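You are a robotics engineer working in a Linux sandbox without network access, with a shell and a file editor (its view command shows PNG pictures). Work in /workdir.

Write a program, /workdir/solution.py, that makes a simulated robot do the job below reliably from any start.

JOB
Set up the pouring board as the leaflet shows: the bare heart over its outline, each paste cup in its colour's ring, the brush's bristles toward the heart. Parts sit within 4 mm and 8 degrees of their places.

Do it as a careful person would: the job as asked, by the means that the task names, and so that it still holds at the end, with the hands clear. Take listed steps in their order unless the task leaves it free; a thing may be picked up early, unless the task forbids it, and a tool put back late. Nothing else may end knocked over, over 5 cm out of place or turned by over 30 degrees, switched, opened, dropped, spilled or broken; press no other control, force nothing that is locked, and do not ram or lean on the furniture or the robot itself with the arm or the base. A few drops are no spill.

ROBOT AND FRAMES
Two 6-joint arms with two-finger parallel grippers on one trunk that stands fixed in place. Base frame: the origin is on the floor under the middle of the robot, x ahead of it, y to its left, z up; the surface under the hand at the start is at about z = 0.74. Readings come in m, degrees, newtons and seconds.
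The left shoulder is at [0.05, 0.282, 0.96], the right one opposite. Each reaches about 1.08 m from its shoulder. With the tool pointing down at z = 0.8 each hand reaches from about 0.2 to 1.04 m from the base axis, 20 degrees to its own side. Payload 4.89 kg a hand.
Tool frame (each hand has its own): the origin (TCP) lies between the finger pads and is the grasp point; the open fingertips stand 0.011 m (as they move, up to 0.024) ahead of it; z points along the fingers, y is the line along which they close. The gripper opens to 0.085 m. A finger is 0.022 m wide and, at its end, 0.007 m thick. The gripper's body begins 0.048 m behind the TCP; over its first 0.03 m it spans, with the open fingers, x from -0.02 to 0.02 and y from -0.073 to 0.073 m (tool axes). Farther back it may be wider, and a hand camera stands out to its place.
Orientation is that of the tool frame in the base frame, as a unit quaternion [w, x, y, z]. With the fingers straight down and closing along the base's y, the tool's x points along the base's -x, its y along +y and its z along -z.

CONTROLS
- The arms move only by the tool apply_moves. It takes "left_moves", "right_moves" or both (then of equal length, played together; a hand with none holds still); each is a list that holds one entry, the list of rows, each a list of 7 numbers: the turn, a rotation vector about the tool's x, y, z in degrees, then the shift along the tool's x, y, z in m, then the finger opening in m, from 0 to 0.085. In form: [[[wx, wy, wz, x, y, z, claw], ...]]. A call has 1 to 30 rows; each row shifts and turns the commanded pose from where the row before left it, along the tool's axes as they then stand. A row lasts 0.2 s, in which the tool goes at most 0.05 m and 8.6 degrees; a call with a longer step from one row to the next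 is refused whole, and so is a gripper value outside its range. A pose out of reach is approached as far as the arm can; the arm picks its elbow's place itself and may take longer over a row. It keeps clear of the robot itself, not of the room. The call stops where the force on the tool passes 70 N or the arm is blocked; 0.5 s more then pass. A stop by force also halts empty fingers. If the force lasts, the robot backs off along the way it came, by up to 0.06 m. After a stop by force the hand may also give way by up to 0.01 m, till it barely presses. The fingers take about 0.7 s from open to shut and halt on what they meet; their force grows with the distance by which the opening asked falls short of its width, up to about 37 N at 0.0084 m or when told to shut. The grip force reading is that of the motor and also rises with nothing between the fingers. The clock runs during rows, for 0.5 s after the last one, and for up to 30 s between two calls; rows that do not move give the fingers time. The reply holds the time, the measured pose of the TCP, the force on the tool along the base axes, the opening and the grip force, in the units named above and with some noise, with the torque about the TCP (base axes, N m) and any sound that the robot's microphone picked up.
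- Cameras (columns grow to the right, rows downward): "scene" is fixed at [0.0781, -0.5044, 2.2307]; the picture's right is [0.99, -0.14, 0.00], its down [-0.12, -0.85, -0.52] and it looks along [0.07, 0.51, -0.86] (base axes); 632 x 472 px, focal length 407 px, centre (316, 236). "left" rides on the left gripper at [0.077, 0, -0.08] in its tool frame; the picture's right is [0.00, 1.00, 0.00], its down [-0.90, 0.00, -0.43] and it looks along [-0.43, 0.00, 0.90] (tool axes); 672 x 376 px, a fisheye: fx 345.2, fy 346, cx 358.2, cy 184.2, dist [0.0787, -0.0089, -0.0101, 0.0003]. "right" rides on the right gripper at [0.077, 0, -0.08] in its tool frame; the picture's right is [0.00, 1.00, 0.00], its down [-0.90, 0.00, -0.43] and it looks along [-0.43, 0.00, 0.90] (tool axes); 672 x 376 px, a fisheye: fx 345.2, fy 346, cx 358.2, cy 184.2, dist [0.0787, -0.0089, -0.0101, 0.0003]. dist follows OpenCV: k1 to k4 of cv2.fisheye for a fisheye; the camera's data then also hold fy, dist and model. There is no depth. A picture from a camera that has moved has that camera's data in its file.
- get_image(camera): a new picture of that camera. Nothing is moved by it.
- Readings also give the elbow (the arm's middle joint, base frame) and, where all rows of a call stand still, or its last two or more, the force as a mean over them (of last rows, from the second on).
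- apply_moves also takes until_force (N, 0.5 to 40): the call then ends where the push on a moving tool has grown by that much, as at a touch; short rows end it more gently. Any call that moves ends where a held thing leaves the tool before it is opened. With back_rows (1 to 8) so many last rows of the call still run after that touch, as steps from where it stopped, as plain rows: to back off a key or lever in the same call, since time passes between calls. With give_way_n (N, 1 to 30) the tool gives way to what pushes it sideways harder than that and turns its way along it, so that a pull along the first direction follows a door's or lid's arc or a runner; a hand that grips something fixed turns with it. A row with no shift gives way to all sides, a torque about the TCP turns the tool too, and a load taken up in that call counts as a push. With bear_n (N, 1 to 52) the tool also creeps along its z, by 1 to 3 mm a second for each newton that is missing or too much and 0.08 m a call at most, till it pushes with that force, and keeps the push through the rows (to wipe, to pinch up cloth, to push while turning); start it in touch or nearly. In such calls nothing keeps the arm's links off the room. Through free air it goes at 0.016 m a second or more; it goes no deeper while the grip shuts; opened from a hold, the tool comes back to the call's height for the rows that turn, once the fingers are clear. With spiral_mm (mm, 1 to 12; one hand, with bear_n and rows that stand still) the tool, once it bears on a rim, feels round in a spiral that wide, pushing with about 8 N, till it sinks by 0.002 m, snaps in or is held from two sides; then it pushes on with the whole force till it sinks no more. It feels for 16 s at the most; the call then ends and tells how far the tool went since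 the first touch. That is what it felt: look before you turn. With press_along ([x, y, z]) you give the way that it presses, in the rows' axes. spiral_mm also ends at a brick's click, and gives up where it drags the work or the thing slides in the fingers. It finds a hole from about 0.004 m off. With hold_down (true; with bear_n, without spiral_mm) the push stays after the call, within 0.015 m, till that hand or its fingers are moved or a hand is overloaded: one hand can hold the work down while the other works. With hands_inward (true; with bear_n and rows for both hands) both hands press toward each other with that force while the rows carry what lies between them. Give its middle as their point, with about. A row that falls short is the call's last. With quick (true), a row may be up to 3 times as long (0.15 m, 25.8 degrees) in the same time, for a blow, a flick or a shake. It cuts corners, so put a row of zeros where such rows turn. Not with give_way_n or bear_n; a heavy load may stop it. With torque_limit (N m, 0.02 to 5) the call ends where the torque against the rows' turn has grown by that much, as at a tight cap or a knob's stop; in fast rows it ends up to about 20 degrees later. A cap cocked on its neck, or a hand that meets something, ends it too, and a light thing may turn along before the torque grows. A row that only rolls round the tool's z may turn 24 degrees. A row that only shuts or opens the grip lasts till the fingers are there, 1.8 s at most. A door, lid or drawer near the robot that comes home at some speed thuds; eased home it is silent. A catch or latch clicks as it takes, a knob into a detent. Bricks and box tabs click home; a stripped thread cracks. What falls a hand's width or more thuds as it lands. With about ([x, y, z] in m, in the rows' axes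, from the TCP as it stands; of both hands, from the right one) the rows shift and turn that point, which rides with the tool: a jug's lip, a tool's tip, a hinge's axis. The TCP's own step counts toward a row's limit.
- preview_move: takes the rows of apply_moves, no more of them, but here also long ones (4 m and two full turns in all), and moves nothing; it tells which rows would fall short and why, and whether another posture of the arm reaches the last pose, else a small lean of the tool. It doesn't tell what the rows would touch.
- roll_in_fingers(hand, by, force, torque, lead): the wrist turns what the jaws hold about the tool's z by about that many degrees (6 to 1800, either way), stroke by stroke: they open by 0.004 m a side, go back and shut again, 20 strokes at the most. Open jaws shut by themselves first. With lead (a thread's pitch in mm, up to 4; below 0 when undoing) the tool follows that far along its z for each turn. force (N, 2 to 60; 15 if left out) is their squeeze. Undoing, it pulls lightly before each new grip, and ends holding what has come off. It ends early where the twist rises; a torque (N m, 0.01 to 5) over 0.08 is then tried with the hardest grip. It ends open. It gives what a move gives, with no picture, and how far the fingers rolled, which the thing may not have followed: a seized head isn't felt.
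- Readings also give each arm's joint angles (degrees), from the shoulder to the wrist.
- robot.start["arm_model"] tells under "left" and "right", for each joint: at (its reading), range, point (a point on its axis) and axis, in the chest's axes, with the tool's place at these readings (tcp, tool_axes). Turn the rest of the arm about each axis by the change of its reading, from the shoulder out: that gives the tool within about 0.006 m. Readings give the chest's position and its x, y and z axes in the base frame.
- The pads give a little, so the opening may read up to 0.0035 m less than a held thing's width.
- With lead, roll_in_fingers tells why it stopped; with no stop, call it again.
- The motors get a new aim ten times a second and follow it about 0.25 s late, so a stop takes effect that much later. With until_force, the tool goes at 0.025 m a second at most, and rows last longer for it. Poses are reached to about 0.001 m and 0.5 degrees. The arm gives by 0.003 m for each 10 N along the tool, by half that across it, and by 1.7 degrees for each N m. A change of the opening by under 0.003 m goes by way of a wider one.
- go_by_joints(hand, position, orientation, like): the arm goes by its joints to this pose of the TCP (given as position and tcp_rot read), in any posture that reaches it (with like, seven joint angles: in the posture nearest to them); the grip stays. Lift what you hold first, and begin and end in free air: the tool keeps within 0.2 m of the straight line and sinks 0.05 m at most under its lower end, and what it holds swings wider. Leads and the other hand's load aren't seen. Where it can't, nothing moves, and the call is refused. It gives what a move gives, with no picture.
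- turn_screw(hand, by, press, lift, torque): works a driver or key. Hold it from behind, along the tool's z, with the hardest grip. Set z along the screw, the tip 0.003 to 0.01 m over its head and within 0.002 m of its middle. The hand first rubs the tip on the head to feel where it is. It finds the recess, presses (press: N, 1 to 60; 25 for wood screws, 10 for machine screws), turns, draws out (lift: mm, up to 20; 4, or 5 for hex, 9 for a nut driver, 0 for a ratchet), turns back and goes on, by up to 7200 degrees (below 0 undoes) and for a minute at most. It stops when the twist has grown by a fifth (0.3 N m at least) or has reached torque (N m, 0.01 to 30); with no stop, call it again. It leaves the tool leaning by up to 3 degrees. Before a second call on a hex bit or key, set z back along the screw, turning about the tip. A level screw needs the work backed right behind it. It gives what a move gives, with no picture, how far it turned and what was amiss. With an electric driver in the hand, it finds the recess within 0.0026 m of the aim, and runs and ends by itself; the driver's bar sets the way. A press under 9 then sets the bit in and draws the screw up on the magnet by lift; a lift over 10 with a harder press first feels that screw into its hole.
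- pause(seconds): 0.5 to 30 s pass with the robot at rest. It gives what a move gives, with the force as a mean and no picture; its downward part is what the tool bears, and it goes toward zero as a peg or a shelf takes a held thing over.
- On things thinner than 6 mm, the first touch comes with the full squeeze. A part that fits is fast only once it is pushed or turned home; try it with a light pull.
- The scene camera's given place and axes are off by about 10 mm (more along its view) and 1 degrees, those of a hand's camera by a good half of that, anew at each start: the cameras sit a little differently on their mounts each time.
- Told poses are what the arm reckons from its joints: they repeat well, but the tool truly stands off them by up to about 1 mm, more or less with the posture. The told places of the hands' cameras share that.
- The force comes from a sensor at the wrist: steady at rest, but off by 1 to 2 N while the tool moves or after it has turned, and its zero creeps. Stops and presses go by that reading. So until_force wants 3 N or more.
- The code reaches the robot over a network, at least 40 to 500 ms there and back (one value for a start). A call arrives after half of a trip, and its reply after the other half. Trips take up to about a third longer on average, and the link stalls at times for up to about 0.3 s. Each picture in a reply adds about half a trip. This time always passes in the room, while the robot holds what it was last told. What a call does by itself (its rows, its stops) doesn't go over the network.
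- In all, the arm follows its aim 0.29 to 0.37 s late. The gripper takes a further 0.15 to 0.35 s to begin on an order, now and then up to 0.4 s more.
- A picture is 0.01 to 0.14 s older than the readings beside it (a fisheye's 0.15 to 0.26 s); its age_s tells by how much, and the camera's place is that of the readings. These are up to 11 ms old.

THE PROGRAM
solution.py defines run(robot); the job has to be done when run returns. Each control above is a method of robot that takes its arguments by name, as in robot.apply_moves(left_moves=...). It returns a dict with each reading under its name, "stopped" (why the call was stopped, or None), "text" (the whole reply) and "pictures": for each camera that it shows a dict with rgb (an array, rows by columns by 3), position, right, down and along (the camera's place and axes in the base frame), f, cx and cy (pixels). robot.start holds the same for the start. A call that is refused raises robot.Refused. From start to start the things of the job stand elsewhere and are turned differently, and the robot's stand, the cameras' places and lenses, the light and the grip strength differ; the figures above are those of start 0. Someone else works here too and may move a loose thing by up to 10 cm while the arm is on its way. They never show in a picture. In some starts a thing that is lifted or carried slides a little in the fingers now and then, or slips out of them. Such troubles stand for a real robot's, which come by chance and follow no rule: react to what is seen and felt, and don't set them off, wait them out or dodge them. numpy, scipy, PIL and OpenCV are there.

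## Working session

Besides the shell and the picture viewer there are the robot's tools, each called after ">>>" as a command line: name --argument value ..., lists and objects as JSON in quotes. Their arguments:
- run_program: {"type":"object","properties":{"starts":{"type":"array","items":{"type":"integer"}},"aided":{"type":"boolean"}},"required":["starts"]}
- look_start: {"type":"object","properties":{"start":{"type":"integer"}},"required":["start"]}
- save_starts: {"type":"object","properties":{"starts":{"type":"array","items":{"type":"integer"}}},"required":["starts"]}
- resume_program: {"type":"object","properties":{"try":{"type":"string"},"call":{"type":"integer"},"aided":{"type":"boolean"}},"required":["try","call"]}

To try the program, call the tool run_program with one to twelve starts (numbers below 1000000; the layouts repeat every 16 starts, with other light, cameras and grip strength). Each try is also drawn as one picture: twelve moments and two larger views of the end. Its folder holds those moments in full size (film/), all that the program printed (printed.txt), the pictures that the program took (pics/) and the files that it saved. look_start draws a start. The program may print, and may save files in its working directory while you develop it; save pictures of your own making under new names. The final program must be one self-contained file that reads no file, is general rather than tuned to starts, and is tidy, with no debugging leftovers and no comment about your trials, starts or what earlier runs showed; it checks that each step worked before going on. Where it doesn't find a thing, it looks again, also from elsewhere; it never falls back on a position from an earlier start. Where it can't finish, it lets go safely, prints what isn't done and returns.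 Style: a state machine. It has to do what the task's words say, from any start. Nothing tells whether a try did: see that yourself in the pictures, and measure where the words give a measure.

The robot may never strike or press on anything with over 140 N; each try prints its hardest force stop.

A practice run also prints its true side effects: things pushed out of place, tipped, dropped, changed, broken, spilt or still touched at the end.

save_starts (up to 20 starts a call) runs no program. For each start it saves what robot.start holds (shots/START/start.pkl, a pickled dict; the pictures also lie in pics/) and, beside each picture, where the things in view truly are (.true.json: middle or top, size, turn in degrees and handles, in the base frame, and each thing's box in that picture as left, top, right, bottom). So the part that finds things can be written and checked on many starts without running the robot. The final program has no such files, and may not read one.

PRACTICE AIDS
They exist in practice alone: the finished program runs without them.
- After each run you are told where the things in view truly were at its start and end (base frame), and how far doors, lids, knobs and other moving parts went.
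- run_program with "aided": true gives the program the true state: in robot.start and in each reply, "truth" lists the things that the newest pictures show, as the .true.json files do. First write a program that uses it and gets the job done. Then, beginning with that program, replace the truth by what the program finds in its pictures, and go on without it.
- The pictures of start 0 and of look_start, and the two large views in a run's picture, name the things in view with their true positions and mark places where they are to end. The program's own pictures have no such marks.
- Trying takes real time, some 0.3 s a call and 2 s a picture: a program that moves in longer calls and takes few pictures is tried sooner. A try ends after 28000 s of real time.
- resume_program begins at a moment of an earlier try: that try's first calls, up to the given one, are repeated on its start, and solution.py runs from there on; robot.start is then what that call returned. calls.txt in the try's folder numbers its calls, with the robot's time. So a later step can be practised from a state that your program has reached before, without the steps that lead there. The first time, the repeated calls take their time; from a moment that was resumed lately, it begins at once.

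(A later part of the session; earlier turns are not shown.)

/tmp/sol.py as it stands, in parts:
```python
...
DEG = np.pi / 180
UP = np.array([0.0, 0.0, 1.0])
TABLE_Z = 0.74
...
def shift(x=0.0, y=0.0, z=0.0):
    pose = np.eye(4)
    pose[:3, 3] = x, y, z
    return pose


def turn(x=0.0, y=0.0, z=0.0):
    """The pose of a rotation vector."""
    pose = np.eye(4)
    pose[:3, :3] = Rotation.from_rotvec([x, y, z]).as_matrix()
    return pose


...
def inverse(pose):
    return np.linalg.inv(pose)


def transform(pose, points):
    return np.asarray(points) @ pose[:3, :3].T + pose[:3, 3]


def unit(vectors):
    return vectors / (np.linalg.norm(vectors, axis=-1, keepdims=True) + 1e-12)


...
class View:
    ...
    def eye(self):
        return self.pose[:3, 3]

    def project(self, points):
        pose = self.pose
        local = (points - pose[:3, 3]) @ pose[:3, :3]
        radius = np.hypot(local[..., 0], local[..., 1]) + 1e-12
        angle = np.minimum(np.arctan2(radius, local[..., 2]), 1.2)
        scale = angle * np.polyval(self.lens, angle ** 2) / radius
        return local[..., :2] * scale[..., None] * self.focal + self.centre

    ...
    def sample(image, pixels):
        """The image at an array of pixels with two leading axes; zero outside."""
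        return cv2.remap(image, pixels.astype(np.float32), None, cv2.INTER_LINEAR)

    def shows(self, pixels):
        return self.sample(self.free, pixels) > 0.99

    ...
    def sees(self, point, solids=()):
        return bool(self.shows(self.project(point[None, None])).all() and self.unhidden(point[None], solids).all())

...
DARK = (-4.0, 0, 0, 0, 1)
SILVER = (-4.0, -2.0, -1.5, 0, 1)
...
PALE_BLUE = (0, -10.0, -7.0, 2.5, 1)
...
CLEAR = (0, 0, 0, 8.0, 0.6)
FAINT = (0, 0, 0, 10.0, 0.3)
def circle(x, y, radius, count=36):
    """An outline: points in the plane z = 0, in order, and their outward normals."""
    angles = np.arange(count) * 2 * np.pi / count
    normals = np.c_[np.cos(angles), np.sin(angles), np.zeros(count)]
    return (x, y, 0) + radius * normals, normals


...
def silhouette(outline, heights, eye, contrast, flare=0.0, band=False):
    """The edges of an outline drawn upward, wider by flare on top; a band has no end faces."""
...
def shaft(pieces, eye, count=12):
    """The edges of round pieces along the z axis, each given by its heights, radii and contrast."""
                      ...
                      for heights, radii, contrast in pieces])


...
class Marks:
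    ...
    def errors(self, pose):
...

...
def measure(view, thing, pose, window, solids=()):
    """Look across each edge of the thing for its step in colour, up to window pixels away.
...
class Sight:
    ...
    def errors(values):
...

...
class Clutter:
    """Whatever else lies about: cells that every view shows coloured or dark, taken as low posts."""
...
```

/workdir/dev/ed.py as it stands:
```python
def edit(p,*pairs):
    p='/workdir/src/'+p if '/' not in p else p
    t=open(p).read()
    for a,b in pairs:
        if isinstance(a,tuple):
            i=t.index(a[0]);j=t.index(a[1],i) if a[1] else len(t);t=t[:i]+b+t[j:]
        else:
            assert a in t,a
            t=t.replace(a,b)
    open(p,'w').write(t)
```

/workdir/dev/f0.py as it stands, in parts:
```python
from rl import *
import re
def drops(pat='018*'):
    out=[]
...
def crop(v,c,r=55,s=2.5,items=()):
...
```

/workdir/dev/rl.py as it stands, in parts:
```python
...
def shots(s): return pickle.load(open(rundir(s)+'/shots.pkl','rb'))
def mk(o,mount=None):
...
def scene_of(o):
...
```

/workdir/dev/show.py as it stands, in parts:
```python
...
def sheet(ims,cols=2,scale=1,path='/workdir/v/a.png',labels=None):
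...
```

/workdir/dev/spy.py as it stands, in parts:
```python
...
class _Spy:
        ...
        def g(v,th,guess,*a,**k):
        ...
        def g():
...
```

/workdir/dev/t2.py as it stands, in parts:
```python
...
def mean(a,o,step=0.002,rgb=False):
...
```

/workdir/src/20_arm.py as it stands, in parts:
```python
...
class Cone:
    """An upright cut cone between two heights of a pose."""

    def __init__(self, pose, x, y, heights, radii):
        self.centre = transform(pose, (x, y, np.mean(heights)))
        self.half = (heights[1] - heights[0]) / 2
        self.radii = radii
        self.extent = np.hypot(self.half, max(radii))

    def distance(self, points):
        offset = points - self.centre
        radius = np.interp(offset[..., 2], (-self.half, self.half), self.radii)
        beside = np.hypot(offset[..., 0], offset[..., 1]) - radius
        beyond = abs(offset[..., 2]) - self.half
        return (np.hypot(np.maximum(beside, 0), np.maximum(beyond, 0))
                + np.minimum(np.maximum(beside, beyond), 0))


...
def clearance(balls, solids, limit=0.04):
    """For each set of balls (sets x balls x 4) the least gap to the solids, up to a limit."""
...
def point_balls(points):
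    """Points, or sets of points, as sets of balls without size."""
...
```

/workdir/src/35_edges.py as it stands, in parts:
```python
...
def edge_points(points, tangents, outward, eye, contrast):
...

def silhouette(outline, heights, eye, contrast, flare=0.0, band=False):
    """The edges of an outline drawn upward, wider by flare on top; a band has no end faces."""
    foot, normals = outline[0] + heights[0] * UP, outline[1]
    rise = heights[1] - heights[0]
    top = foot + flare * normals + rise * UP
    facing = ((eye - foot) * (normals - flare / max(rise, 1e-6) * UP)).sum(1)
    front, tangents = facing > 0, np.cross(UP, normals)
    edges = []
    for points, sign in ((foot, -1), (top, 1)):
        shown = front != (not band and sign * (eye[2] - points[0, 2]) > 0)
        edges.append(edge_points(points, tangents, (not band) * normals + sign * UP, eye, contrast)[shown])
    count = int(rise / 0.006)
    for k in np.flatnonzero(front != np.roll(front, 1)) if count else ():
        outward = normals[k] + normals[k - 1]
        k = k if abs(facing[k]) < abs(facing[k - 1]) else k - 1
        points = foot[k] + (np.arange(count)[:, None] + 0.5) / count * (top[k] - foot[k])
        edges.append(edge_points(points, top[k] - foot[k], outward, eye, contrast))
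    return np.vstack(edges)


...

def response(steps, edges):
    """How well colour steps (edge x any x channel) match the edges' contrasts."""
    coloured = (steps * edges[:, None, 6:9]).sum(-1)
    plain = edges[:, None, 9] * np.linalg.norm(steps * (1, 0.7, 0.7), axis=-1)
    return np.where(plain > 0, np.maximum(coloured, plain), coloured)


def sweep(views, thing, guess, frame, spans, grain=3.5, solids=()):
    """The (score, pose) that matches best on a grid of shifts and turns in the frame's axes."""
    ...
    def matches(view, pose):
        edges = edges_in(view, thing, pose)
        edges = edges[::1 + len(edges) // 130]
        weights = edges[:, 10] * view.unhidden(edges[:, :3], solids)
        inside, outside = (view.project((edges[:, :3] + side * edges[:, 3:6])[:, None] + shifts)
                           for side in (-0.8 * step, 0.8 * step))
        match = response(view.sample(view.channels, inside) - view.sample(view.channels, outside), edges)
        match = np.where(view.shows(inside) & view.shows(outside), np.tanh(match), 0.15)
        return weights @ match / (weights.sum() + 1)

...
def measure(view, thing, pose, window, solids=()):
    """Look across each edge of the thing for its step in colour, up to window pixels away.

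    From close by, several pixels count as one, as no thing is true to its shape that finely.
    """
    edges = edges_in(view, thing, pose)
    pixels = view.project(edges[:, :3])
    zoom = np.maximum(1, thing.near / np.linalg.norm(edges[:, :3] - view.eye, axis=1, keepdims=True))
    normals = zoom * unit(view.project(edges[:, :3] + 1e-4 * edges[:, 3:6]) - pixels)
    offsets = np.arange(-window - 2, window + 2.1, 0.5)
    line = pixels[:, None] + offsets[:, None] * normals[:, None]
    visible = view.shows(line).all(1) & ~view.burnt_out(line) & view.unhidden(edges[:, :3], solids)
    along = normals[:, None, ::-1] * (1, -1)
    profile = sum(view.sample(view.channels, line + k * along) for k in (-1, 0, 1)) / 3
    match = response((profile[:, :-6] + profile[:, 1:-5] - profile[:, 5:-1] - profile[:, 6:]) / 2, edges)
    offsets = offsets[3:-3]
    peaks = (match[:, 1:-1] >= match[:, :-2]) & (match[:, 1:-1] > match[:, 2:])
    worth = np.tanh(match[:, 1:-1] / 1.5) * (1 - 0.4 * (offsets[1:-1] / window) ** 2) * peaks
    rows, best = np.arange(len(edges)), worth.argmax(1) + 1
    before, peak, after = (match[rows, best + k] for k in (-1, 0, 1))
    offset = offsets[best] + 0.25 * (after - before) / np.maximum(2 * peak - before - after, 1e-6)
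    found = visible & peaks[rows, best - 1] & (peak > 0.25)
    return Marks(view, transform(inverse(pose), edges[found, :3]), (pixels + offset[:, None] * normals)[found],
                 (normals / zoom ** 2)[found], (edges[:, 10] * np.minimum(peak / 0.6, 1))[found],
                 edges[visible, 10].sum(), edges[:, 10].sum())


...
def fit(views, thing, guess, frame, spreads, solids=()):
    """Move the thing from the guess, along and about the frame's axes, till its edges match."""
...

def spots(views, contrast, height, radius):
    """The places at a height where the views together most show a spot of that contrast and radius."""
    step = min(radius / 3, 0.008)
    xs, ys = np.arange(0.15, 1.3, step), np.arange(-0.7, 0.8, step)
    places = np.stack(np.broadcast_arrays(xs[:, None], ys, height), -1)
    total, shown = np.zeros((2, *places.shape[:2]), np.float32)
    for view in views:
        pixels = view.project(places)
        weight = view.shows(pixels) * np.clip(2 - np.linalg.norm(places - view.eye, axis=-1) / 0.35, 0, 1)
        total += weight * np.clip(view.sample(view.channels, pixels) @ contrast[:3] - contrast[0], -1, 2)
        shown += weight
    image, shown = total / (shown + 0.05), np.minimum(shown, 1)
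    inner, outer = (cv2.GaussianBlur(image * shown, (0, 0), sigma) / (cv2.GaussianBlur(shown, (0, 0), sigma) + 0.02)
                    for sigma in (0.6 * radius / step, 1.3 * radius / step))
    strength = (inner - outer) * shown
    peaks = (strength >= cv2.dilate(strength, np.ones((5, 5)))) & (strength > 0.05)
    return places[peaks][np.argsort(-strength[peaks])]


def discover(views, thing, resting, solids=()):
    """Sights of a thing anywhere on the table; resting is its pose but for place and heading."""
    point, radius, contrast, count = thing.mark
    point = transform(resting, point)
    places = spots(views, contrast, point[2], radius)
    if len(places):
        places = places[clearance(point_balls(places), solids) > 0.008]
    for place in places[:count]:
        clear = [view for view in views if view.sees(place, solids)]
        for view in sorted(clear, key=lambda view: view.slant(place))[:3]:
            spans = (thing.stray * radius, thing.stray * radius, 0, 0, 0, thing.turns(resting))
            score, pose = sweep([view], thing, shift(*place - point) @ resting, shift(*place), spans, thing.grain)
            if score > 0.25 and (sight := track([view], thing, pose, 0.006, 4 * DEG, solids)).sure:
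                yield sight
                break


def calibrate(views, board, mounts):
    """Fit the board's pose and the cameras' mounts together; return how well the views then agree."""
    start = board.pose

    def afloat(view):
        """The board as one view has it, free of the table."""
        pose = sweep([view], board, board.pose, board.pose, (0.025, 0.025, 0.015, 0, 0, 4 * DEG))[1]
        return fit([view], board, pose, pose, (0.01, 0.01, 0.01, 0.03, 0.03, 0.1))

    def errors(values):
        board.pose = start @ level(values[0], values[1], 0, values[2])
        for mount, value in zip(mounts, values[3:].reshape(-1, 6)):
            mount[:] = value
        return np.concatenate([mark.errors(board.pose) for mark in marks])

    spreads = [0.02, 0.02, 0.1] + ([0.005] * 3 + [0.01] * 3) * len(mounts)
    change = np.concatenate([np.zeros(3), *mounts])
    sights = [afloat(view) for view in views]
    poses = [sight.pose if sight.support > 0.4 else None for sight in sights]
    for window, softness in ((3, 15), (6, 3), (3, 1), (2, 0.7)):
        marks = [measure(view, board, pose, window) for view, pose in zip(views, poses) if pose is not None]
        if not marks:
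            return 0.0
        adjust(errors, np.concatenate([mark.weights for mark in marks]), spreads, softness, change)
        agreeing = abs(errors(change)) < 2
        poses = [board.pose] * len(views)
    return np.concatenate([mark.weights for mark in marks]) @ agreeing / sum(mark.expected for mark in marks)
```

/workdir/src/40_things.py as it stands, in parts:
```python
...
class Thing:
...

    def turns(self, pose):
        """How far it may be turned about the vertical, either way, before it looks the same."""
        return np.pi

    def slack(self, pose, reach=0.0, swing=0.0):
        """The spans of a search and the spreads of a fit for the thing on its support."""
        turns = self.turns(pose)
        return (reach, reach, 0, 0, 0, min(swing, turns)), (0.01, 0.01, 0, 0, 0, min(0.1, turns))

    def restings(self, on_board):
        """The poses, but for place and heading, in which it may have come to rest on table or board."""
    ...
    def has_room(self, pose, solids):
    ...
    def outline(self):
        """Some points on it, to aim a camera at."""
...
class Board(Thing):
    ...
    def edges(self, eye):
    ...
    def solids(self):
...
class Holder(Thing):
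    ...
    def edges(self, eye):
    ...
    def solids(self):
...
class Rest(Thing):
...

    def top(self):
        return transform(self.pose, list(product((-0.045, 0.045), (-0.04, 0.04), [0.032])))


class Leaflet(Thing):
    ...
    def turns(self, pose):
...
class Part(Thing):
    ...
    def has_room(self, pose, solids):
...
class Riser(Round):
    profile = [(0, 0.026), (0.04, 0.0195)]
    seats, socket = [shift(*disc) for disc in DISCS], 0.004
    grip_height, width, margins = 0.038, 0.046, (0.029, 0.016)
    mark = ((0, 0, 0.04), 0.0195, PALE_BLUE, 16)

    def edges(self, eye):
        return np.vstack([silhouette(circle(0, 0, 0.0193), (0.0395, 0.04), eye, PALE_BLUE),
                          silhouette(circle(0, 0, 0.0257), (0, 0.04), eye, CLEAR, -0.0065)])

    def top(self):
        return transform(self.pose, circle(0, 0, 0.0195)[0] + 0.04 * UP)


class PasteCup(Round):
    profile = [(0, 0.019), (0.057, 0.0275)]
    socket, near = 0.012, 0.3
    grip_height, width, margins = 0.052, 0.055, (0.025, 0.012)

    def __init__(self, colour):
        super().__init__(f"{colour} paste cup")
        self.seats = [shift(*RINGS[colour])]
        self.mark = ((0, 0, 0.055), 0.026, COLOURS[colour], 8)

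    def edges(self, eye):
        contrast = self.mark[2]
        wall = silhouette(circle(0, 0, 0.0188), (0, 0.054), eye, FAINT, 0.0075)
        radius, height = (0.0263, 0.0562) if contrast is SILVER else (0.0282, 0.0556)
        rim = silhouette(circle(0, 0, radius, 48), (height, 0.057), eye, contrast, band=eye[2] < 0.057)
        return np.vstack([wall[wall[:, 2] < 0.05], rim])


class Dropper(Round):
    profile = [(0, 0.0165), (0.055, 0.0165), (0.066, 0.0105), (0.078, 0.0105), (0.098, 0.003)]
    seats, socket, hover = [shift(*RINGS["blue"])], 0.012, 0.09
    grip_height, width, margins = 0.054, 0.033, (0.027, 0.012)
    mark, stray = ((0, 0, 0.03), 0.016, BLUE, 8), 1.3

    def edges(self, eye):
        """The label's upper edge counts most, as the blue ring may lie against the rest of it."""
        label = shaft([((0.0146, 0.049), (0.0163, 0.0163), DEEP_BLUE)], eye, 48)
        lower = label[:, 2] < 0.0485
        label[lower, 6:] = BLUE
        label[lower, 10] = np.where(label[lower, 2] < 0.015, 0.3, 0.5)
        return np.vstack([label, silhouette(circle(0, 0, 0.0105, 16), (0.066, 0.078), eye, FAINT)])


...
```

View /workdir/v/a.png

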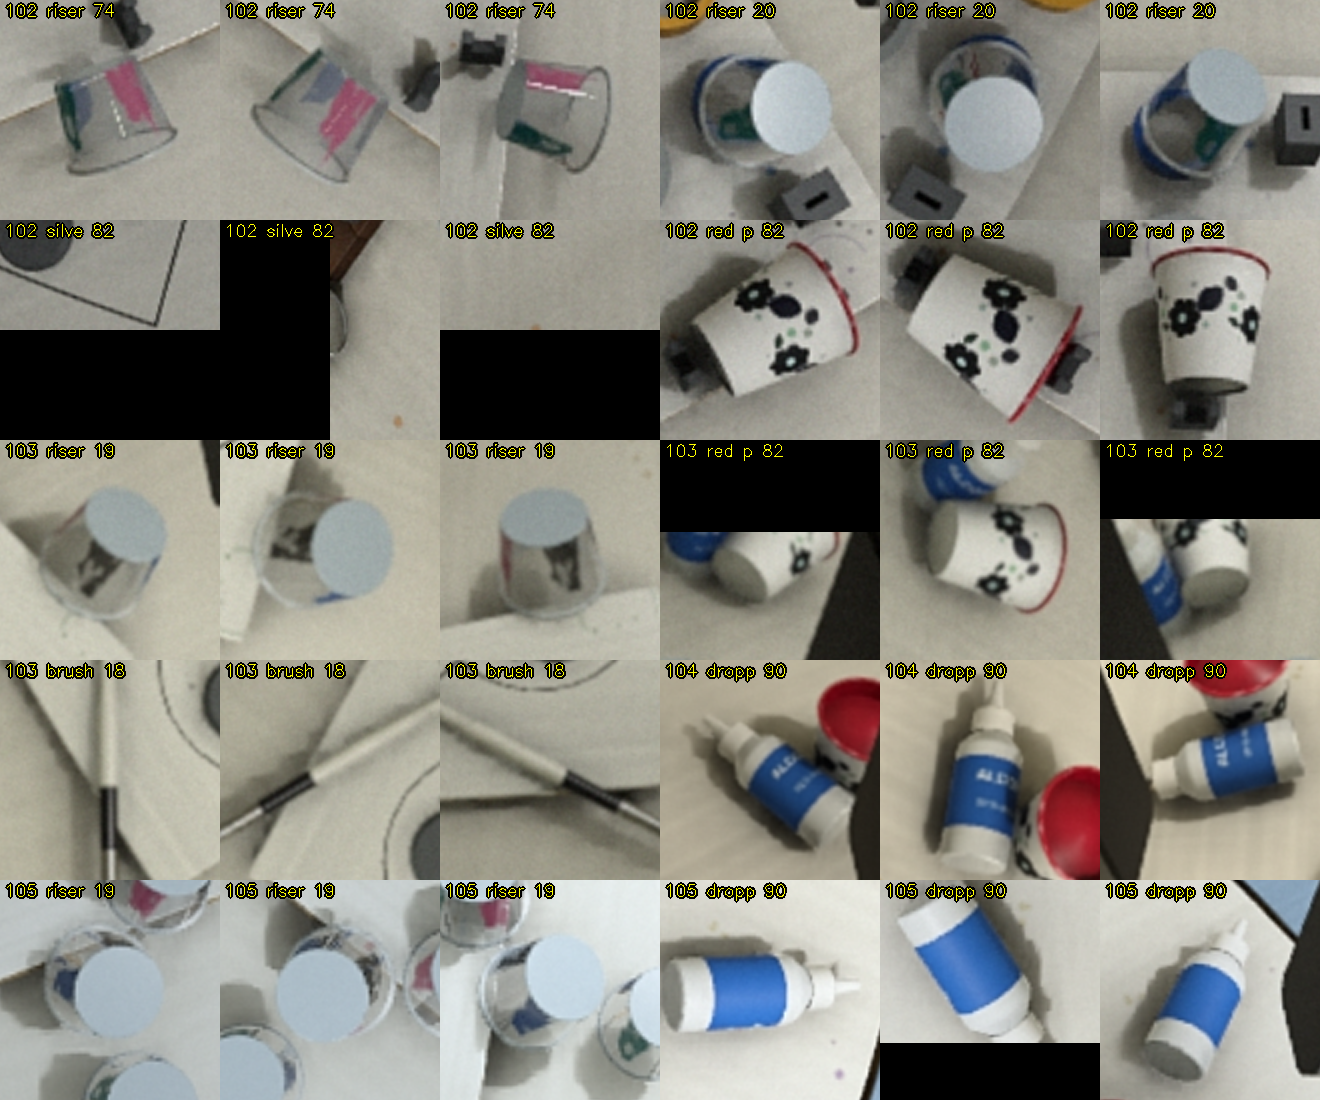

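```bash
cd /workdir; cp -r src /tmp/src_before_fallen; python - <<'E'
import sys;sys.path.insert(0,'dev')
from ed import edit
edit('20_arm.py',('"""An upright cut cone between two heights of a pose."""','"""A cut cone along the z axis of a pose, between two heights."""'),
("""        self.centre = transform(pose, (x, y, np.mean(heights)))
        self.half""","""        self.centre, self.axes = transform(pose, (x, y, np.mean(heights))), pose[:3, :3]
        self.half"""),
("        offset = points - self.centre\n","        offset = (points - self.centre) @ self.axes\n"))
edit('35_edges.py',
(("def spots(","def discover("),'''def spots(views, contrast, heights, radius, solids):
    """The places clear of the solids where the views together most show a spot of that contrast and radius."""
    step = min(radius / 3, 0.008)
    xs, ys = np.arange(0.15, 1.3, step), np.arange(-0.7, 0.8, step)

    def layer(height):
        places = np.stack(np.broadcast_arrays(xs[:, None], ys, height), -1)
        total, shown = np.zeros((2, *places.shape[:2]), np.float32)
        for view in views:
            pixels = view.project(places)
            weight = view.shows(pixels) * np.clip(2 - np.linalg.norm(places - view.eye, axis=-1) / 0.35, 0, 1)
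            steps = view.sample(view.channels, pixels) - (1, 0, 0)
            total += weight * np.clip(response(steps, np.array([contrast])), -1, 2)
            shown += weight
        image, shown = total / (shown + 0.05), np.minimum(shown, 1)
        inner, outer = (cv2.GaussianBlur(image * shown, (0, 0), sigma) / (cv2.GaussianBlur(shown, (0, 0), sigma) + 0.02)
                        for sigma in (0.6 * radius / step, 1.3 * radius / step))
        return (inner - outer) * shown

    layers = np.array([layer(height) for height in heights])
    strength = layers.max(0)
    rows, columns = np.nonzero((strength >= cv2.dilate(strength, np.ones((5, 5)))) & (strength > 0.05))
    places = np.c_[xs[rows], ys[columns], np.take(heights, layers.argmax(0)[rows, columns])]
    return [places[k] for k in np.argsort(-strength[rows, columns])
            if clearance(point_balls(places[k:k + 1]), solids)[0] > 0.008]


'''),
("""    places = spots(views, contrast, point[2], radius)
    if len(places):
        places = places[clearance(point_balls(places), solids) > 0.008]
    for place in places[:count]:
""","""    for place in spots(views, (*contrast[:3], 0), [point[2]], radius, solids)[:count]:
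"""),
("""def response(steps, edges):
    \"\"\"How well colour steps (edge x any x channel) match the edges' contrasts.\"\"\"
    coloured = (steps * edges[:, None, 6:9]).sum(-1)
    plain = edges[:, None, 9] *""","""def response(steps, contrasts):
    \"\"\"How well colour steps (edge x any x channel) match the edges' contrasts.\"\"\"
    coloured = (steps * contrasts[:, None, :3]).sum(-1)
    plain = contrasts[:, None, 3] *"""),
("view.sample(view.channels, outside), edges)","view.sample(view.channels, outside), edges[:, 6:])"),
("profile[:, 6:]) / 2, edges)","profile[:, 6:]) / 2, edges[:, 6:])"),
("def calibrate(",'''def rummage(views, part, solids):
    """Sights of a part that has fallen, and may lie in any way on whatever was under it."""
    _, radius, contrast, _ = part.mark
    heights = TABLE_Z + part.middle + np.array([0, 0.014, 0.028])
    for place in spots(views, (*contrast[:3], 2.5), heights, 0.02, solids)[:8]:
        clear = [view for view in views if view.sees(place, solids)]
        spans = (0.02, 0.02, 0.012, 0, 0)
        guesses = [sweep(clear, part, shift(*place) @ pose, shift(*place), (*spans, part.turns(pose)), 4, solids)
                   for pose in (part.tumbles() if len(clear) > 1 else [])]
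        for _, pose in sorted(guesses, key=lambda guess: -guess[0])[:2]:
            for _ in range(2):
                sight = fit(clear, part, pose, pose @ shift(z=part.middle), [0.005] * 3 + [0.2] * 3, solids)
                pose = sight.pose
            yield sight


def calibrate('''))
edit('40_things.py',
("""    def turns(self, pose):
        return 0 if pose[2, 2] > 0.7 else np.pi
""","""    def turns(self, pose):
        return 0 if abs(pose[2, 2]) > 0.99 else np.pi

    @property
    def middle(self):
        return 0.55 * self.grip_height

    def tumbles(self):
        return [turn(y=tilt * DEG) @ shift(z=-self.middle) for tilt in self.tilts]
"""),
("    grip_height, width, margins = 0.038,","    tilts = (0, 20, 75, 99, 180)\n    grip_height, width, margins = 0.038,"),
("    grip_height, width, margins = 0.052,","    tilts = (0, 20, 65, 82, 98, 180)\n    grip_height, width, margins = 0.052,"),
("    grip_height, width, margins = 0.054,","    tilts = (0, 20, 75, 90, 105)\n    grip_height, width, margins = 0.054,"),
)
E
cd dev; cat > f1.py <<'E'
from f0 import *
def cases():
    D=drops('01[89]*');O=shots('017_start83')
    D.append(dict(run='017_start83',name='riser cup 2',O=O[28:30],centre=np.array([0.707,0.106,0.76]),tilt=180))
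    return D
def setup(d):
    V=[mk(o) for o in d['O']];sc=scene_of(d['O'][0]);p=[p for p in sc.parts if p.name==d['name']][0];p.pose=None;sc.clutter=Clutter([],[])
    return V,sc,p
def mid(p,P): return transform(P,(0,0,{Riser:0.02,PasteCup:0.0285,Dropper:0.049,Stick:0.057}.get(type(p),0)))
if __name__=='__main__':
  for k,d in enumerate(cases()):
    if not eval(sys.argv[1]): continue
    V,sc,p=setup(d);t=time.process_time();sol=sc.solids(p)
    S=list(rummage(V,p,sol));S=[s for s in S if s.seen>0.3];S.sort(key=lambda s:-s.support)
    print(k,d['run'][-3:],d['name'],d['tilt'],f'{time.process_time()-t:.0f}s',*[f"[{s.support:.2f} {s.least:.2f} e{np.linalg.norm(mid(p,s.pose)-d['centre'])*1000:.0f} t{np.degrees(np.arccos(np.clip(s.pose[2,2],-1,1))):.0f}{'' if p.has_room(s.pose,sol) else ' X'}]" for s in S[:5]],flush=True)
E
timeout 560 python f1.py "d['tilt']>5 and d['name'] not in('brush','stir stick')"
```

```text
0 102 riser cup 2 74 2s [0.38 0.27 e377 t107] [0.31 0.28 e369 t173]
1 102 riser cup 1 20 14s [0.93 0.91 e2 t21] [0.90 0.89 e2 t18] [0.59 0.58 e147 t63] [0.53 0.52 e159 t88 X] [0.52 0.42 e222 t21]Traceback (most recent call last):
  File "/workdir/dev/f1.py", line 14, in <module>
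    S=list(rummage(V,p,sol));S=[s for s in S if s.seen>0.3];S.sort(key=lambda s:-s.support)
  File "/tmp/sol.py", line 649, in rummage
    sight = fit(clear, part, pose, pose @ shift(z=part.middle), [0.005] * 3 + [0.2] * 3, solids)
  File "/tmp/sol.py", line 569, in fit
    marks = [measure(view, thing, placed(change), window, solids) for view in views]
             ~~~~~~~^^^^^^^^^^^^^^^^^^^^^^^^^^^^^^^^^^^^^^^^^^^^^
  File "/tmp/sol.py", line 512, in measure
    visible = view.shows(line).all(1) & ~view.burnt_out(line) & view.unhidden(edges[:, :3], solids)
              ~~~~~~~~~~^^^^^^
  File "/tmp/sol.py", line 342, in shows
    return self.sample(self.free, pixels) > 0.99
           ~~~~~~~~~~~^^^^^^^^^^^^^^^^^^^
  File "/tmp/sol.py", line 339, in sample
    return cv2.remap(image, pixels.astype(np.float32), None, cv2.INTER_LINEAR)
           ~~~~~~~~~^^^^^^^^^^^^^^^^^^^^^^^^^^^^^^^^^^^^^^^^^^^^^^^^^^^^^^^^^^
cv2.error: OpenCV(4.12.0) /io/opencv/modules/imgproc/src/imgwarp.cpp:1703: error: (-215:Assertion failed) !_map1.empty() in function 'remap'
```

```bash
cd /workdir; python - <<'E'
import sys;sys.path.insert(0,'dev')
from ed import edit
edit('40_things.py',
(("        contrast = self.mark[2]\n        wall","class Dropper"),'''        """From above the rim tells most of where it is, and from the side or below the wall."""
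        contrast, steep = self.mark[2], eye[2] > 0.057 + 0.3 * np.hypot(*eye[:2])
        wall = silhouette(circle(0, 0, 0.0188), (0, 0.054), eye, FAINT if steep else CLEAR, 0.0075)
        radius, height = (0.0263, 0.0562) if contrast is SILVER else (0.0282, 0.0556)
        if eye[2] > 0.057:
            rim = silhouette(circle(0, 0, radius, 48), (height, 0.057), eye, contrast)
        else:
            rim = shaft([((0.055, 0.057), (0.0268, 0.028), contrast)], eye, 32)
        return np.vstack([wall[wall[:, 2] < 0.05], rim])


'''),
("(0.0395, 0.04), eye, PALE_BLUE),","(0.0395, 0.04), eye, PALE_BLUE if eye[2] > 0.04 else FAINT),"),
)
E
cd dev; cat > f2.py <<'E'
from f1 import *
for k,d in enumerate(cases()):
    if d['tilt']<5 or 'stick' in d['name'] or 'brush' in d['name']: continue
    V,sc,p=setup(d);sol=sc.solids(p);_,radius,contrast,_=p.mark
    P=spots(V,(*contrast[:3],2.5),TABLE_Z+p.middle+np.array([0,0.014,0.028]),0.02,sol)
    P=[q for q in P if sum(v.sees(q,sol) for v in V)>1]
    e=[np.linalg.norm(q-d['centre'])*1000 for q in P];j=np.argmin(e)
    print(k,d['run'][-3:],d['name'],d['tilt'],len(P),'rank',j,((P[j]-d['centre'])*1000).round(),[v.sees(d['centre'],sol) for v in V])
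E
python f2.py
```

```text
0 102 riser cup 2 74 13 rank 1 [ 5.  8. -9.] [True, True, True]
1 102 riser cup 1 20 9 rank 0 [-1. -1.  7.] [True, True, True]
4 102 silver paste cup 82 15 rank 4 [ 143. -115.    6.] [False, False, False]
5 102 red paste cup 82 22 rank 5 [24.  6.  6.] [True, True, True]
7 103 riser cup 1 19 9 rank 0 [ 1. -5.  8.] [True, True, True]
12 103 red paste cup 82 16 rank 9 [ 9.  4. 20.] [True, True, True]
20 104 dropper 90 15 rank 0 [-24.  12.  14.] [True, True, True]
25 105 riser cup 4 19 18 rank 2 [-0.  3.  8.] [True, True, True]
27 105 dropper 90 14 rank 0 [-4. 15. 14.] [True, True, True]
29 t83 riser cup 2 180 3 rank 0 [-24.   1.   1.] [True, True]
```

```bash
cd /workdir; python - <<'E'
import sys;sys.path.insert(0,'dev')
from ed import edit
edit('35_edges.py',
(("    heights = TABLE_Z + part.middle","        for _, pose in sorted(guesses"),'''    places = spots(views, (*contrast[:3], 2.5), TABLE_Z + np.array([0.02, 0.034, 0.048]), radius, solids)
    witnesses = [[view for view in views if view.sees(place, solids)] for place in places]
    for place, clear in [pair for pair in zip(places, witnesses) if len(pair[1]) > 1][:10]:
        spans = (0.027, 0.027, 0.015, 0, 0)
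        guesses = [sweep(clear, part, shift(*place) @ pose, shift(*place), (*spans, part.turns(pose)), 4.5, solids)
                   for pose in part.tumbles()]
'''))
E
cd dev; timeout 570 python f1.py "d['tilt']>5 and d['name'] not in('brush','stir stick')"
```

```text
0 102 riser cup 2 74 32s [0.77 0.69 e240 t12 X] [0.74 0.49 e367 t129] [0.72 0.51 e299 t75 X] [0.70 0.66 e198 t18 X] [0.66 0.58 e4 t81]
1 102 riser cup 1 20 36s [0.93 0.91 e2 t20] [0.80 0.72 e114 t105 X] [0.69 0.57 e339 t57 X] [0.63 0.61 e403 t113 X] [0.57 0.49 e116 t72 X]
4 102 silver paste cup 82 26s [0.73 0.71 e741 t21] [0.65 0.55 e809 t103] [0.60 0.53 e738 t12] [0.55 0.44 e715 t21] [0.48 0.33 e756 t30]
5 102 red paste cup 82 34s [0.88 0.87 e202 t64 X] [0.84 0.81 e203 t76 X] [0.36 0.25 e202 t96] [0.31 0.22 e192 t86] [0.30 0.19 e288 t96 X]
7 103 riser cup 1 19 35s [0.91 0.89 e0 t20] [0.87 0.85 e0 t20] [0.75 0.65 e269 t11 X] [0.67 0.63 e283 t124] [0.52 0.52 e346 t104]
12 103 red paste cup 82 37s [0.84 0.78 e392 t73 X] [0.83 0.76 e390 t71 X] [0.50 0.47 e285 t51] [0.35 0.24 e435 t55] [0.33 0.24 e438 t54]
20 104 dropper 90 37s [0.94 0.92 e3 t91] [0.94 0.92 e3 t91] [0.76 0.75 e367 t99 X] [0.74 0.71 e367 t99 X] [0.65 0.62 e413 t113 X]
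25 105 riser cup 4 19 30s [0.87 0.83 e1 t16] [0.74 0.71 e5 t3] [0.59 0.57 e211 t71 X] [0.57 0.52 e211 t105 X] [0.53 0.46 e316 t90 X]
27 105 dropper 90 38s [0.93 0.91 e2 t89] [0.87 0.86 e34 t91] [0.67 0.60 e233 t117] [0.67 0.61 e239 t117] [0.64 0.61 e85 t123]
29 t83 riser cup 2 180 14s [0.85 0.82 e1 t177] [0.84 0.82 e1 t177] [0.56 0.50 e15 t99] [0.49 0.47 e10 t96] [0.45 0.44 e98 t97 X]
```

```bash
cd /workdir/dev; cat > f3.py <<'E'
from f1 import *
C=cases();ims=[]
for k in eval(sys.argv[1]):
    d=C[k];V,sc,p=setup(d);sol=sc.solids(p);c=d['centre']
    G=[sweep(V,p,shift(*c)@P,shift(*c),(0.01,0.01,0.01,0,0,p.turns(P)),4.5,sol) for P in p.tumbles()]
    print(k,[round(float(g[0]),2) for g in G]);P=max(G,key=lambda g:g[0])[1]
    for _ in range(3):
        s=fit(V,p,P,P@shift(z=p.middle),[0.005]*3+[0.2]*3,sol);P=s.pose;print('  ',round(s.support,2),round(s.least,2),(mid(p,P)-c)*1000,np.degrees(np.arccos(P[2,2])),p.has_room(P,sol))
    ims+=[crop(v,c,55,4,[(p,P)]) for v in V]
sheet(ims,3,1)
E
python f3.py "[0,5,12]"
```

```text
0 [0.59, 0.64, 0.74, 0.79, 0.67]
   0.64 0.45 [-0.604  2.592  6.396] 104.45561577504456 True
   0.63 0.43 [-0.392  3.458  9.258] 105.56320178026104 True
   0.64 0.47 [-0.416  3.622  9.774] 104.94823334274692 True
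5 [0.16, 0.22, 0.45, 0.44, 0.35, 0.18]
   0.7 0.51 [ 0.187 -1.561  1.54 ] 75.37313805114552 True
   0.69 0.53 [ 0.011 -1.631  1.239] 75.47171051947532 True
   0.7 0.53 [-0.013 -1.701  0.955] 75.52522315179289 True
12 [0.2, 0.24, 0.44, 0.52, 0.52, 0.14]
   0.44 0.37 [5.861 7.891 5.336] 80.54113084467642 False
   0.44 0.39 [5.731 7.197 6.17 ] 79.59042111526342 False
   0.48 0.42 [5.055 7.427 8.033] 80.48861955741009 False
```

View /workdir/v/a.png

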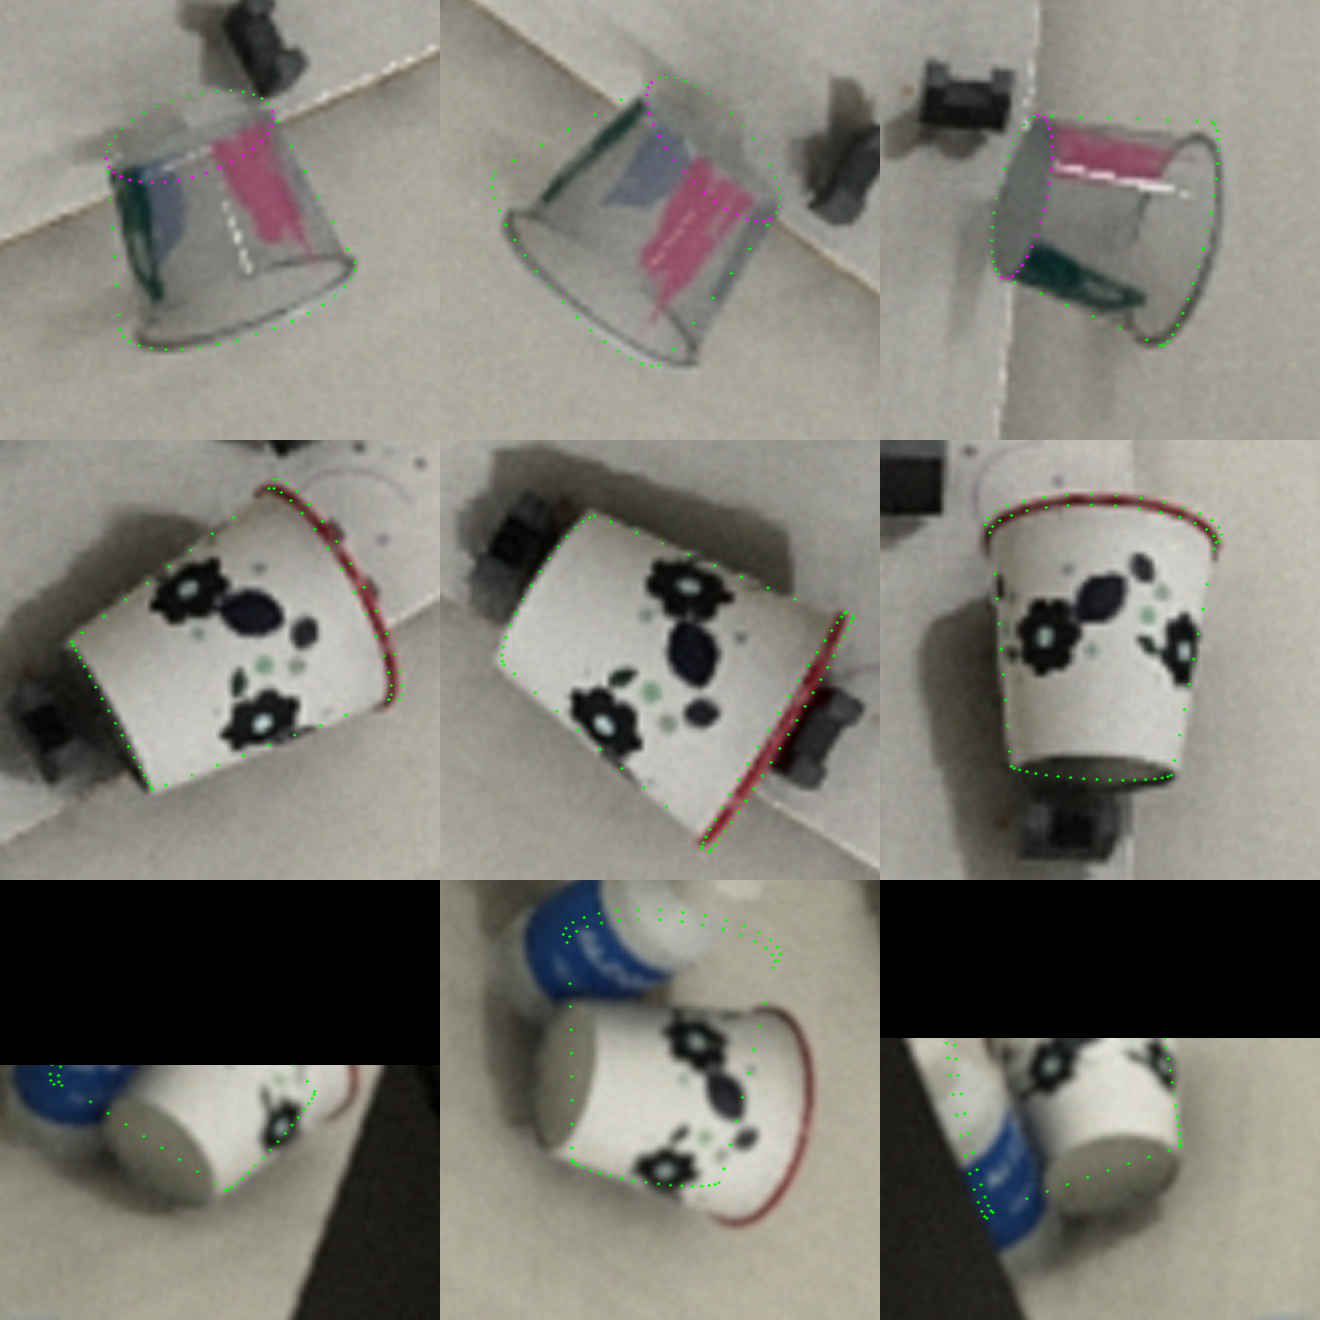

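```bash
cd /workdir; python - <<'E'
import sys;sys.path.insert(0,'dev')
from ed import edit
edit('35_edges.py',
("def silhouette(",'''def wire(outline, height, width, eye, contrast):
    """Both edges of a thin round line that runs along an outline at some height."""
    points, tangents = outline[0] + height * UP, np.cross(UP, outline[1])
    across = unit(np.cross(tangents, points - eye))
    return np.vstack([edge_points(points + side * width / 2 * across, tangents, side * across, eye, contrast)
                      for side in (-1, 1)])


def silhouette('''))
edit('40_things.py',
(("        return np.vstack([silhouette(circle(0, 0, 0.0193)","    def top(self):\n        return transform(self.pose, circle"),'''        """Its closed end shows only from above; from elsewhere its mouth shows best."""
        wall = silhouette(circle(0, 0, 0.0257), (0, 0.04), eye, CLEAR, -0.0065)
        if eye[2] > 0.04 + 0.3 * np.hypot(*eye[:2]):
            return np.vstack([wall, silhouette(circle(0, 0, 0.0193), (0.0395, 0.04), eye, PALE_BLUE)])
        return np.vstack([wall[wall[:, 2] > 0], wire(circle(0, 0, 0.0256), 0.0007, 0.002, eye, CLEAR)])

'''))
E
cd dev; cat > f3.py <<'E'
from f1 import *
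C=cases();ims=[]
for k in eval(sys.argv[1]):
    d=C[k];V,sc,p=setup(d);sol=sc.solids(p);c=d['centre'];t=time.process_time()
    G=[sweep(V,p,shift(*c)@P,shift(*c),(0.012,0.012,0.012,0,0,p.turns(P)),3.5) for P in p.tumbles()]
    print(k,[round(float(g[0]),2) for g in G]);R=[]
    for _,P in sorted(G,key=lambda g:-g[0])[:2]:
        sc_,P=sweep(V,p,P,P@shift(z=p.middle),(0.004,0.004,0.004,12*DEG,12*DEG,0),2)
        s=fit(V,p,P,P@shift(z=p.middle),[0.005]*3+[0.2]*3,sol);P=s.pose;print('  ',round(sc_,2),round(s.support,2),round(s.least,2),(mid(p,P)-c)*1000,np.degrees(np.arccos(P[2,2])),p.has_room(P,sol),time.process_time()-t);R.append(s)
    P=max(R,key=lambda s:s.support).pose
    ims+=[crop(v,c,50,3,[(p,P)]) for v in V]
sheet(ims,4,1)
E
python f3.py "[0,5,12,29]"
```

```text
0 [0.55, 0.6, 0.77, 0.74, 0.63]
   0.7 0.7 0.61 [-1.378 -0.222 -1.157] 74.88889848275488 True 3.8496675980000004
   0.64 0.63 0.49 [-3.66   1.361 -4.409] 97.94281129115637 True 4.362891717999999
5 [0.15, 0.22, 0.42, 0.47, 0.35, 0.18]
   0.52 0.68 0.54 [ 0.031 -0.325  0.419] 82.69326850022448 True 4.016841619
   0.45 0.7 0.53 [ 0.094 -1.636  1.258] 75.44126281263102 True 4.410602349
12 [0.2, 0.23, 0.36, 0.33, 0.3, 0.18]
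   0.35 0.44 0.36 [-0.113 -0.79   1.426] 72.7488868334758 False 1.5603099189999998
   0.3 0.25 0.17 [ 2.887  9.089 -4.491] 90.74144596786887 False 1.7007286089999987
29 [0.42, 0.52, 0.6, 0.55, 0.59]
   0.52 0.39 0.38 [ 3.917 -1.714  2.341] 75.60959207631475 True 2.16458143
   0.52 0.64 0.62 [ 0.756  0.686 -0.034] 178.15835429329553 True 2.357143070000001
```

View /workdir/v/a.png

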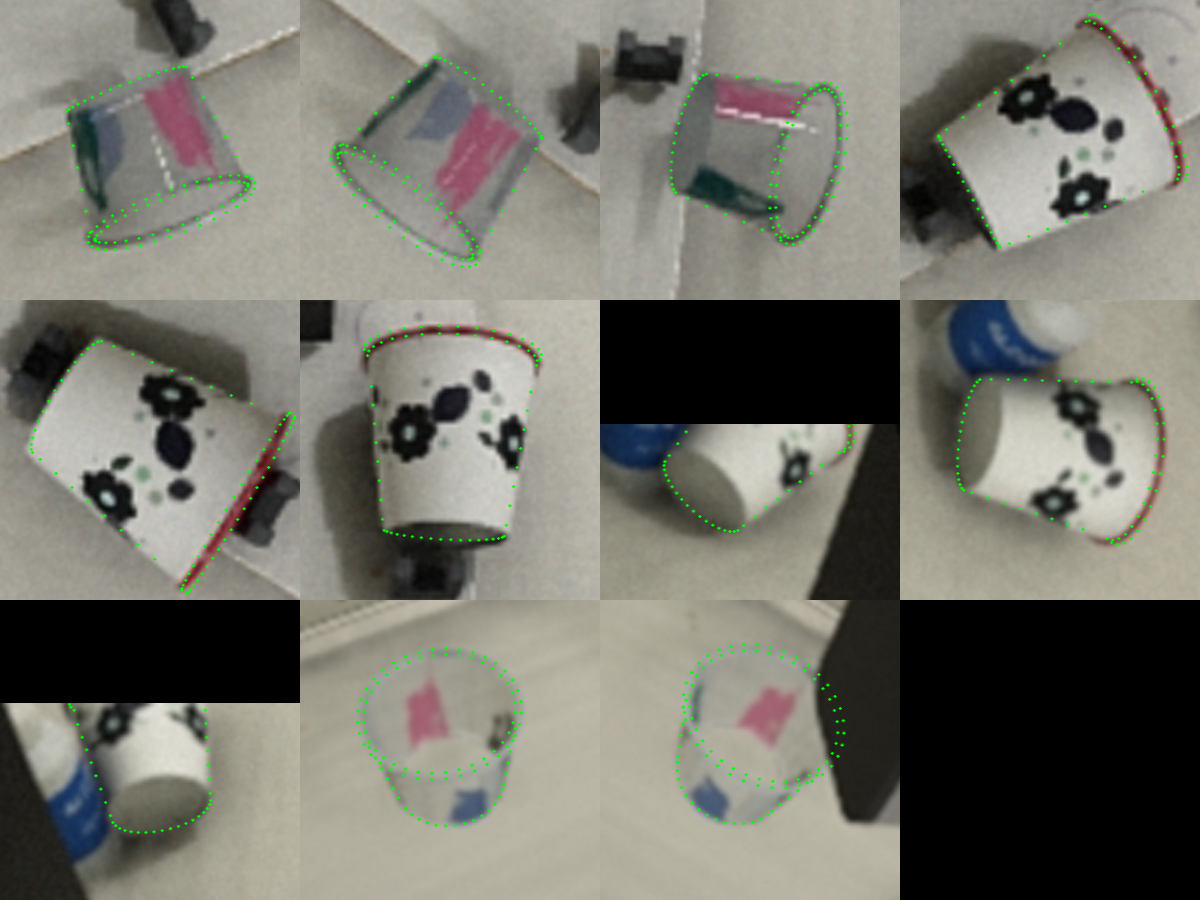

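```bash
cd /workdir; python - <<'E'
import sys;sys.path.insert(0,'dev')
from ed import edit
edit('40_things.py',
("wire(circle(0, 0, 0.0256), 0.0007, 0.002, eye, CLEAR)","wire(circle(0, 0, 0.0256, 28), 0.0007, 0.001, eye, (*FAINT[:4], 0.6))"),
("rim = shaft([((0.055, 0.057), (0.0268, 0.028), contrast)], eye, 32)","rim = shaft([((0.0548, 0.057), (0.0268, 0.028), (DARK[0], *contrast[1:]))], eye, 32)"))
E
cd dev; python f3.py "[0,5,12,29]"; cat > f4.py <<'E'
from f1 import *
d=cases()[5];V,sc,p=setup(d);c=d['centre']
P=max([sweep(V,p,shift(*c)@P,shift(*c),(0.004,0.004,0.004,0,0,p.turns(P)),2) for P in p.tumbles()[3:4]],key=lambda g:g[0])[1]
P=fit(V,p,P,P@shift(z=p.middle),[0.005]*3+[0.2]*3).pose
for v in V:
    m=measure(v,p,P,3);e=m.errors(P);z=m.points[:,2]
    for lo,hi in ((-1,0.001),(0.001,0.05),(0.05,0.056),(0.056,1)):
        k=(z>lo)&(z<=hi);E=p.edges(transform(inverse(P),v.eye));print(lo,((E[:,2]>lo)&(E[:,2]<=hi)).sum(),k.sum(),e[k].round(1),m.weights[k].mean().round(2) if k.any() else '')
E
python f4.py
```

```text
0 [0.55, 0.6, 0.8, 0.78, 0.67]
   0.76 0.79 0.72 [-1.325  0.393  0.229] 75.23342948696934 True 3.437555619
   0.69 0.7 0.51 [-3.931  1.825 -3.49 ] 97.10615336754718 True 3.8787054889999997
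5 [0.15, 0.22, 0.47, 0.63, 0.53, 0.22]
   0.73 0.82 0.76 [-0.02  -0.336 -0.015] 82.57759624359093 True 3.9281049480000005
   0.66 0.82 0.77 [-0.012 -0.273 -0.019] 82.83856885358895 True 4.309612178000001
12 [0.2, 0.23, 0.4, 0.39, 0.35, 0.23]
   0.42 0.79 0.69 [ 1.129 -2.179 -1.05 ] 76.23046939621061 False 1.5155699599999988
   0.41 0.79 0.71 [ 0.052 -0.831  0.709] 77.04678118850155 False 1.650712519999999
29 [0.42, 0.52, 0.62, 0.6, 0.66]
   0.59 0.8 0.75 [1.136 0.511 0.007] 177.79747801072847 True 1.9490007389999988
   0.58 0.54 0.51 [ 9.215 -4.583 -7.939] 78.82441584185607 True 2.046542668999999
-1 19 12 [-0.4  2.9  2.2  1.  -0.3  0.3  2.6 -0.6 -0.4 -0.3 -0.4 -0.9] 0.57
0.001 16 16 [-0.8 -0.8 -0.8 -0.7  2.4 -0.7 -0.8 -1.3 -0.5 -0.7 -0.5 -1.1  1.4 -0.5  1.5 -0.7] 0.6
0.05 17 17 [-1.9 -0.7 -0.4 -0.4 -0.4 -0.5 -0.2 -0.4 -0.3 -0.2 -0.4 -0.2 -0.3 -0.3 -0.4 -0.7 -2.3] 1.0
0.056 17 16 [-0.4 -0.2 -0.1 -0.   0.  -1.8  0.  -0.5 -1.  -0.  -0.2 -0.1 -0.2 -0.2 -0.4 -2.7] 1.0
-1 17 17 [ 0.2 -0.  -0.  -0.  -0.1 -0.3 -0.3 -0.4 -0.4 -0.3 -0.2 -0.2 -0.2  0.2  0.2  0.2  0.2] 0.6
0.001 16 16 [-0.5 -0.5 -0.7 -1.  -1.  -0.5  0.6  0.2 -0.8 -0.7 -0.6  1.8  0.8 -1.1  0.5 -0.5] 0.6
0.05 15 15 [-0.3 -0.2 -0.2 -0.2 -0.2 -0.1  0.1  0.  -0.2 -0.3 -0.2 -0.1  0.  -0.  -0.2] 1.0
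0.056 15 13 [-0.  -0.2 -0.3 -0.3 -0.9 -2.9 -2.9 -0.4 -0.6 -0.4 -0.4 -0.3 -0.1] 1.0
-1 18 16 [ 2.3  2.5  2.1  1.7 -0.9  1.2  0.3 -0.1 -0.2 -0.1  0.  -0.  -0.2 -0.4  2.3  2.3] 0.56
0.001 16 16 [-0.5 -1.  -0.6 -0.5 -1.1 -0.4  0.1  0.3 -1.1 -0.5 -0.4  0.7 -0.2 -0.4  2.2  0.1] 0.59
0.05 17 17 [-1.9 -1.  -0.5 -0.4 -0.4 -0.4 -0.5 -0.3 -0.5 -0.2 -0.3 -0.2 -0.1 -0.1 -0.2 -0.4 -2.4] 1.0
0.056 17 17 [-2.6 -0.5 -0.3 -0.3 -0.2 -0.2  0.  -0.1 -0.  -0.2 -0.3 -0.2 -0.3 -0.4 -0.6 -0.9 -1.9] 1.0
```

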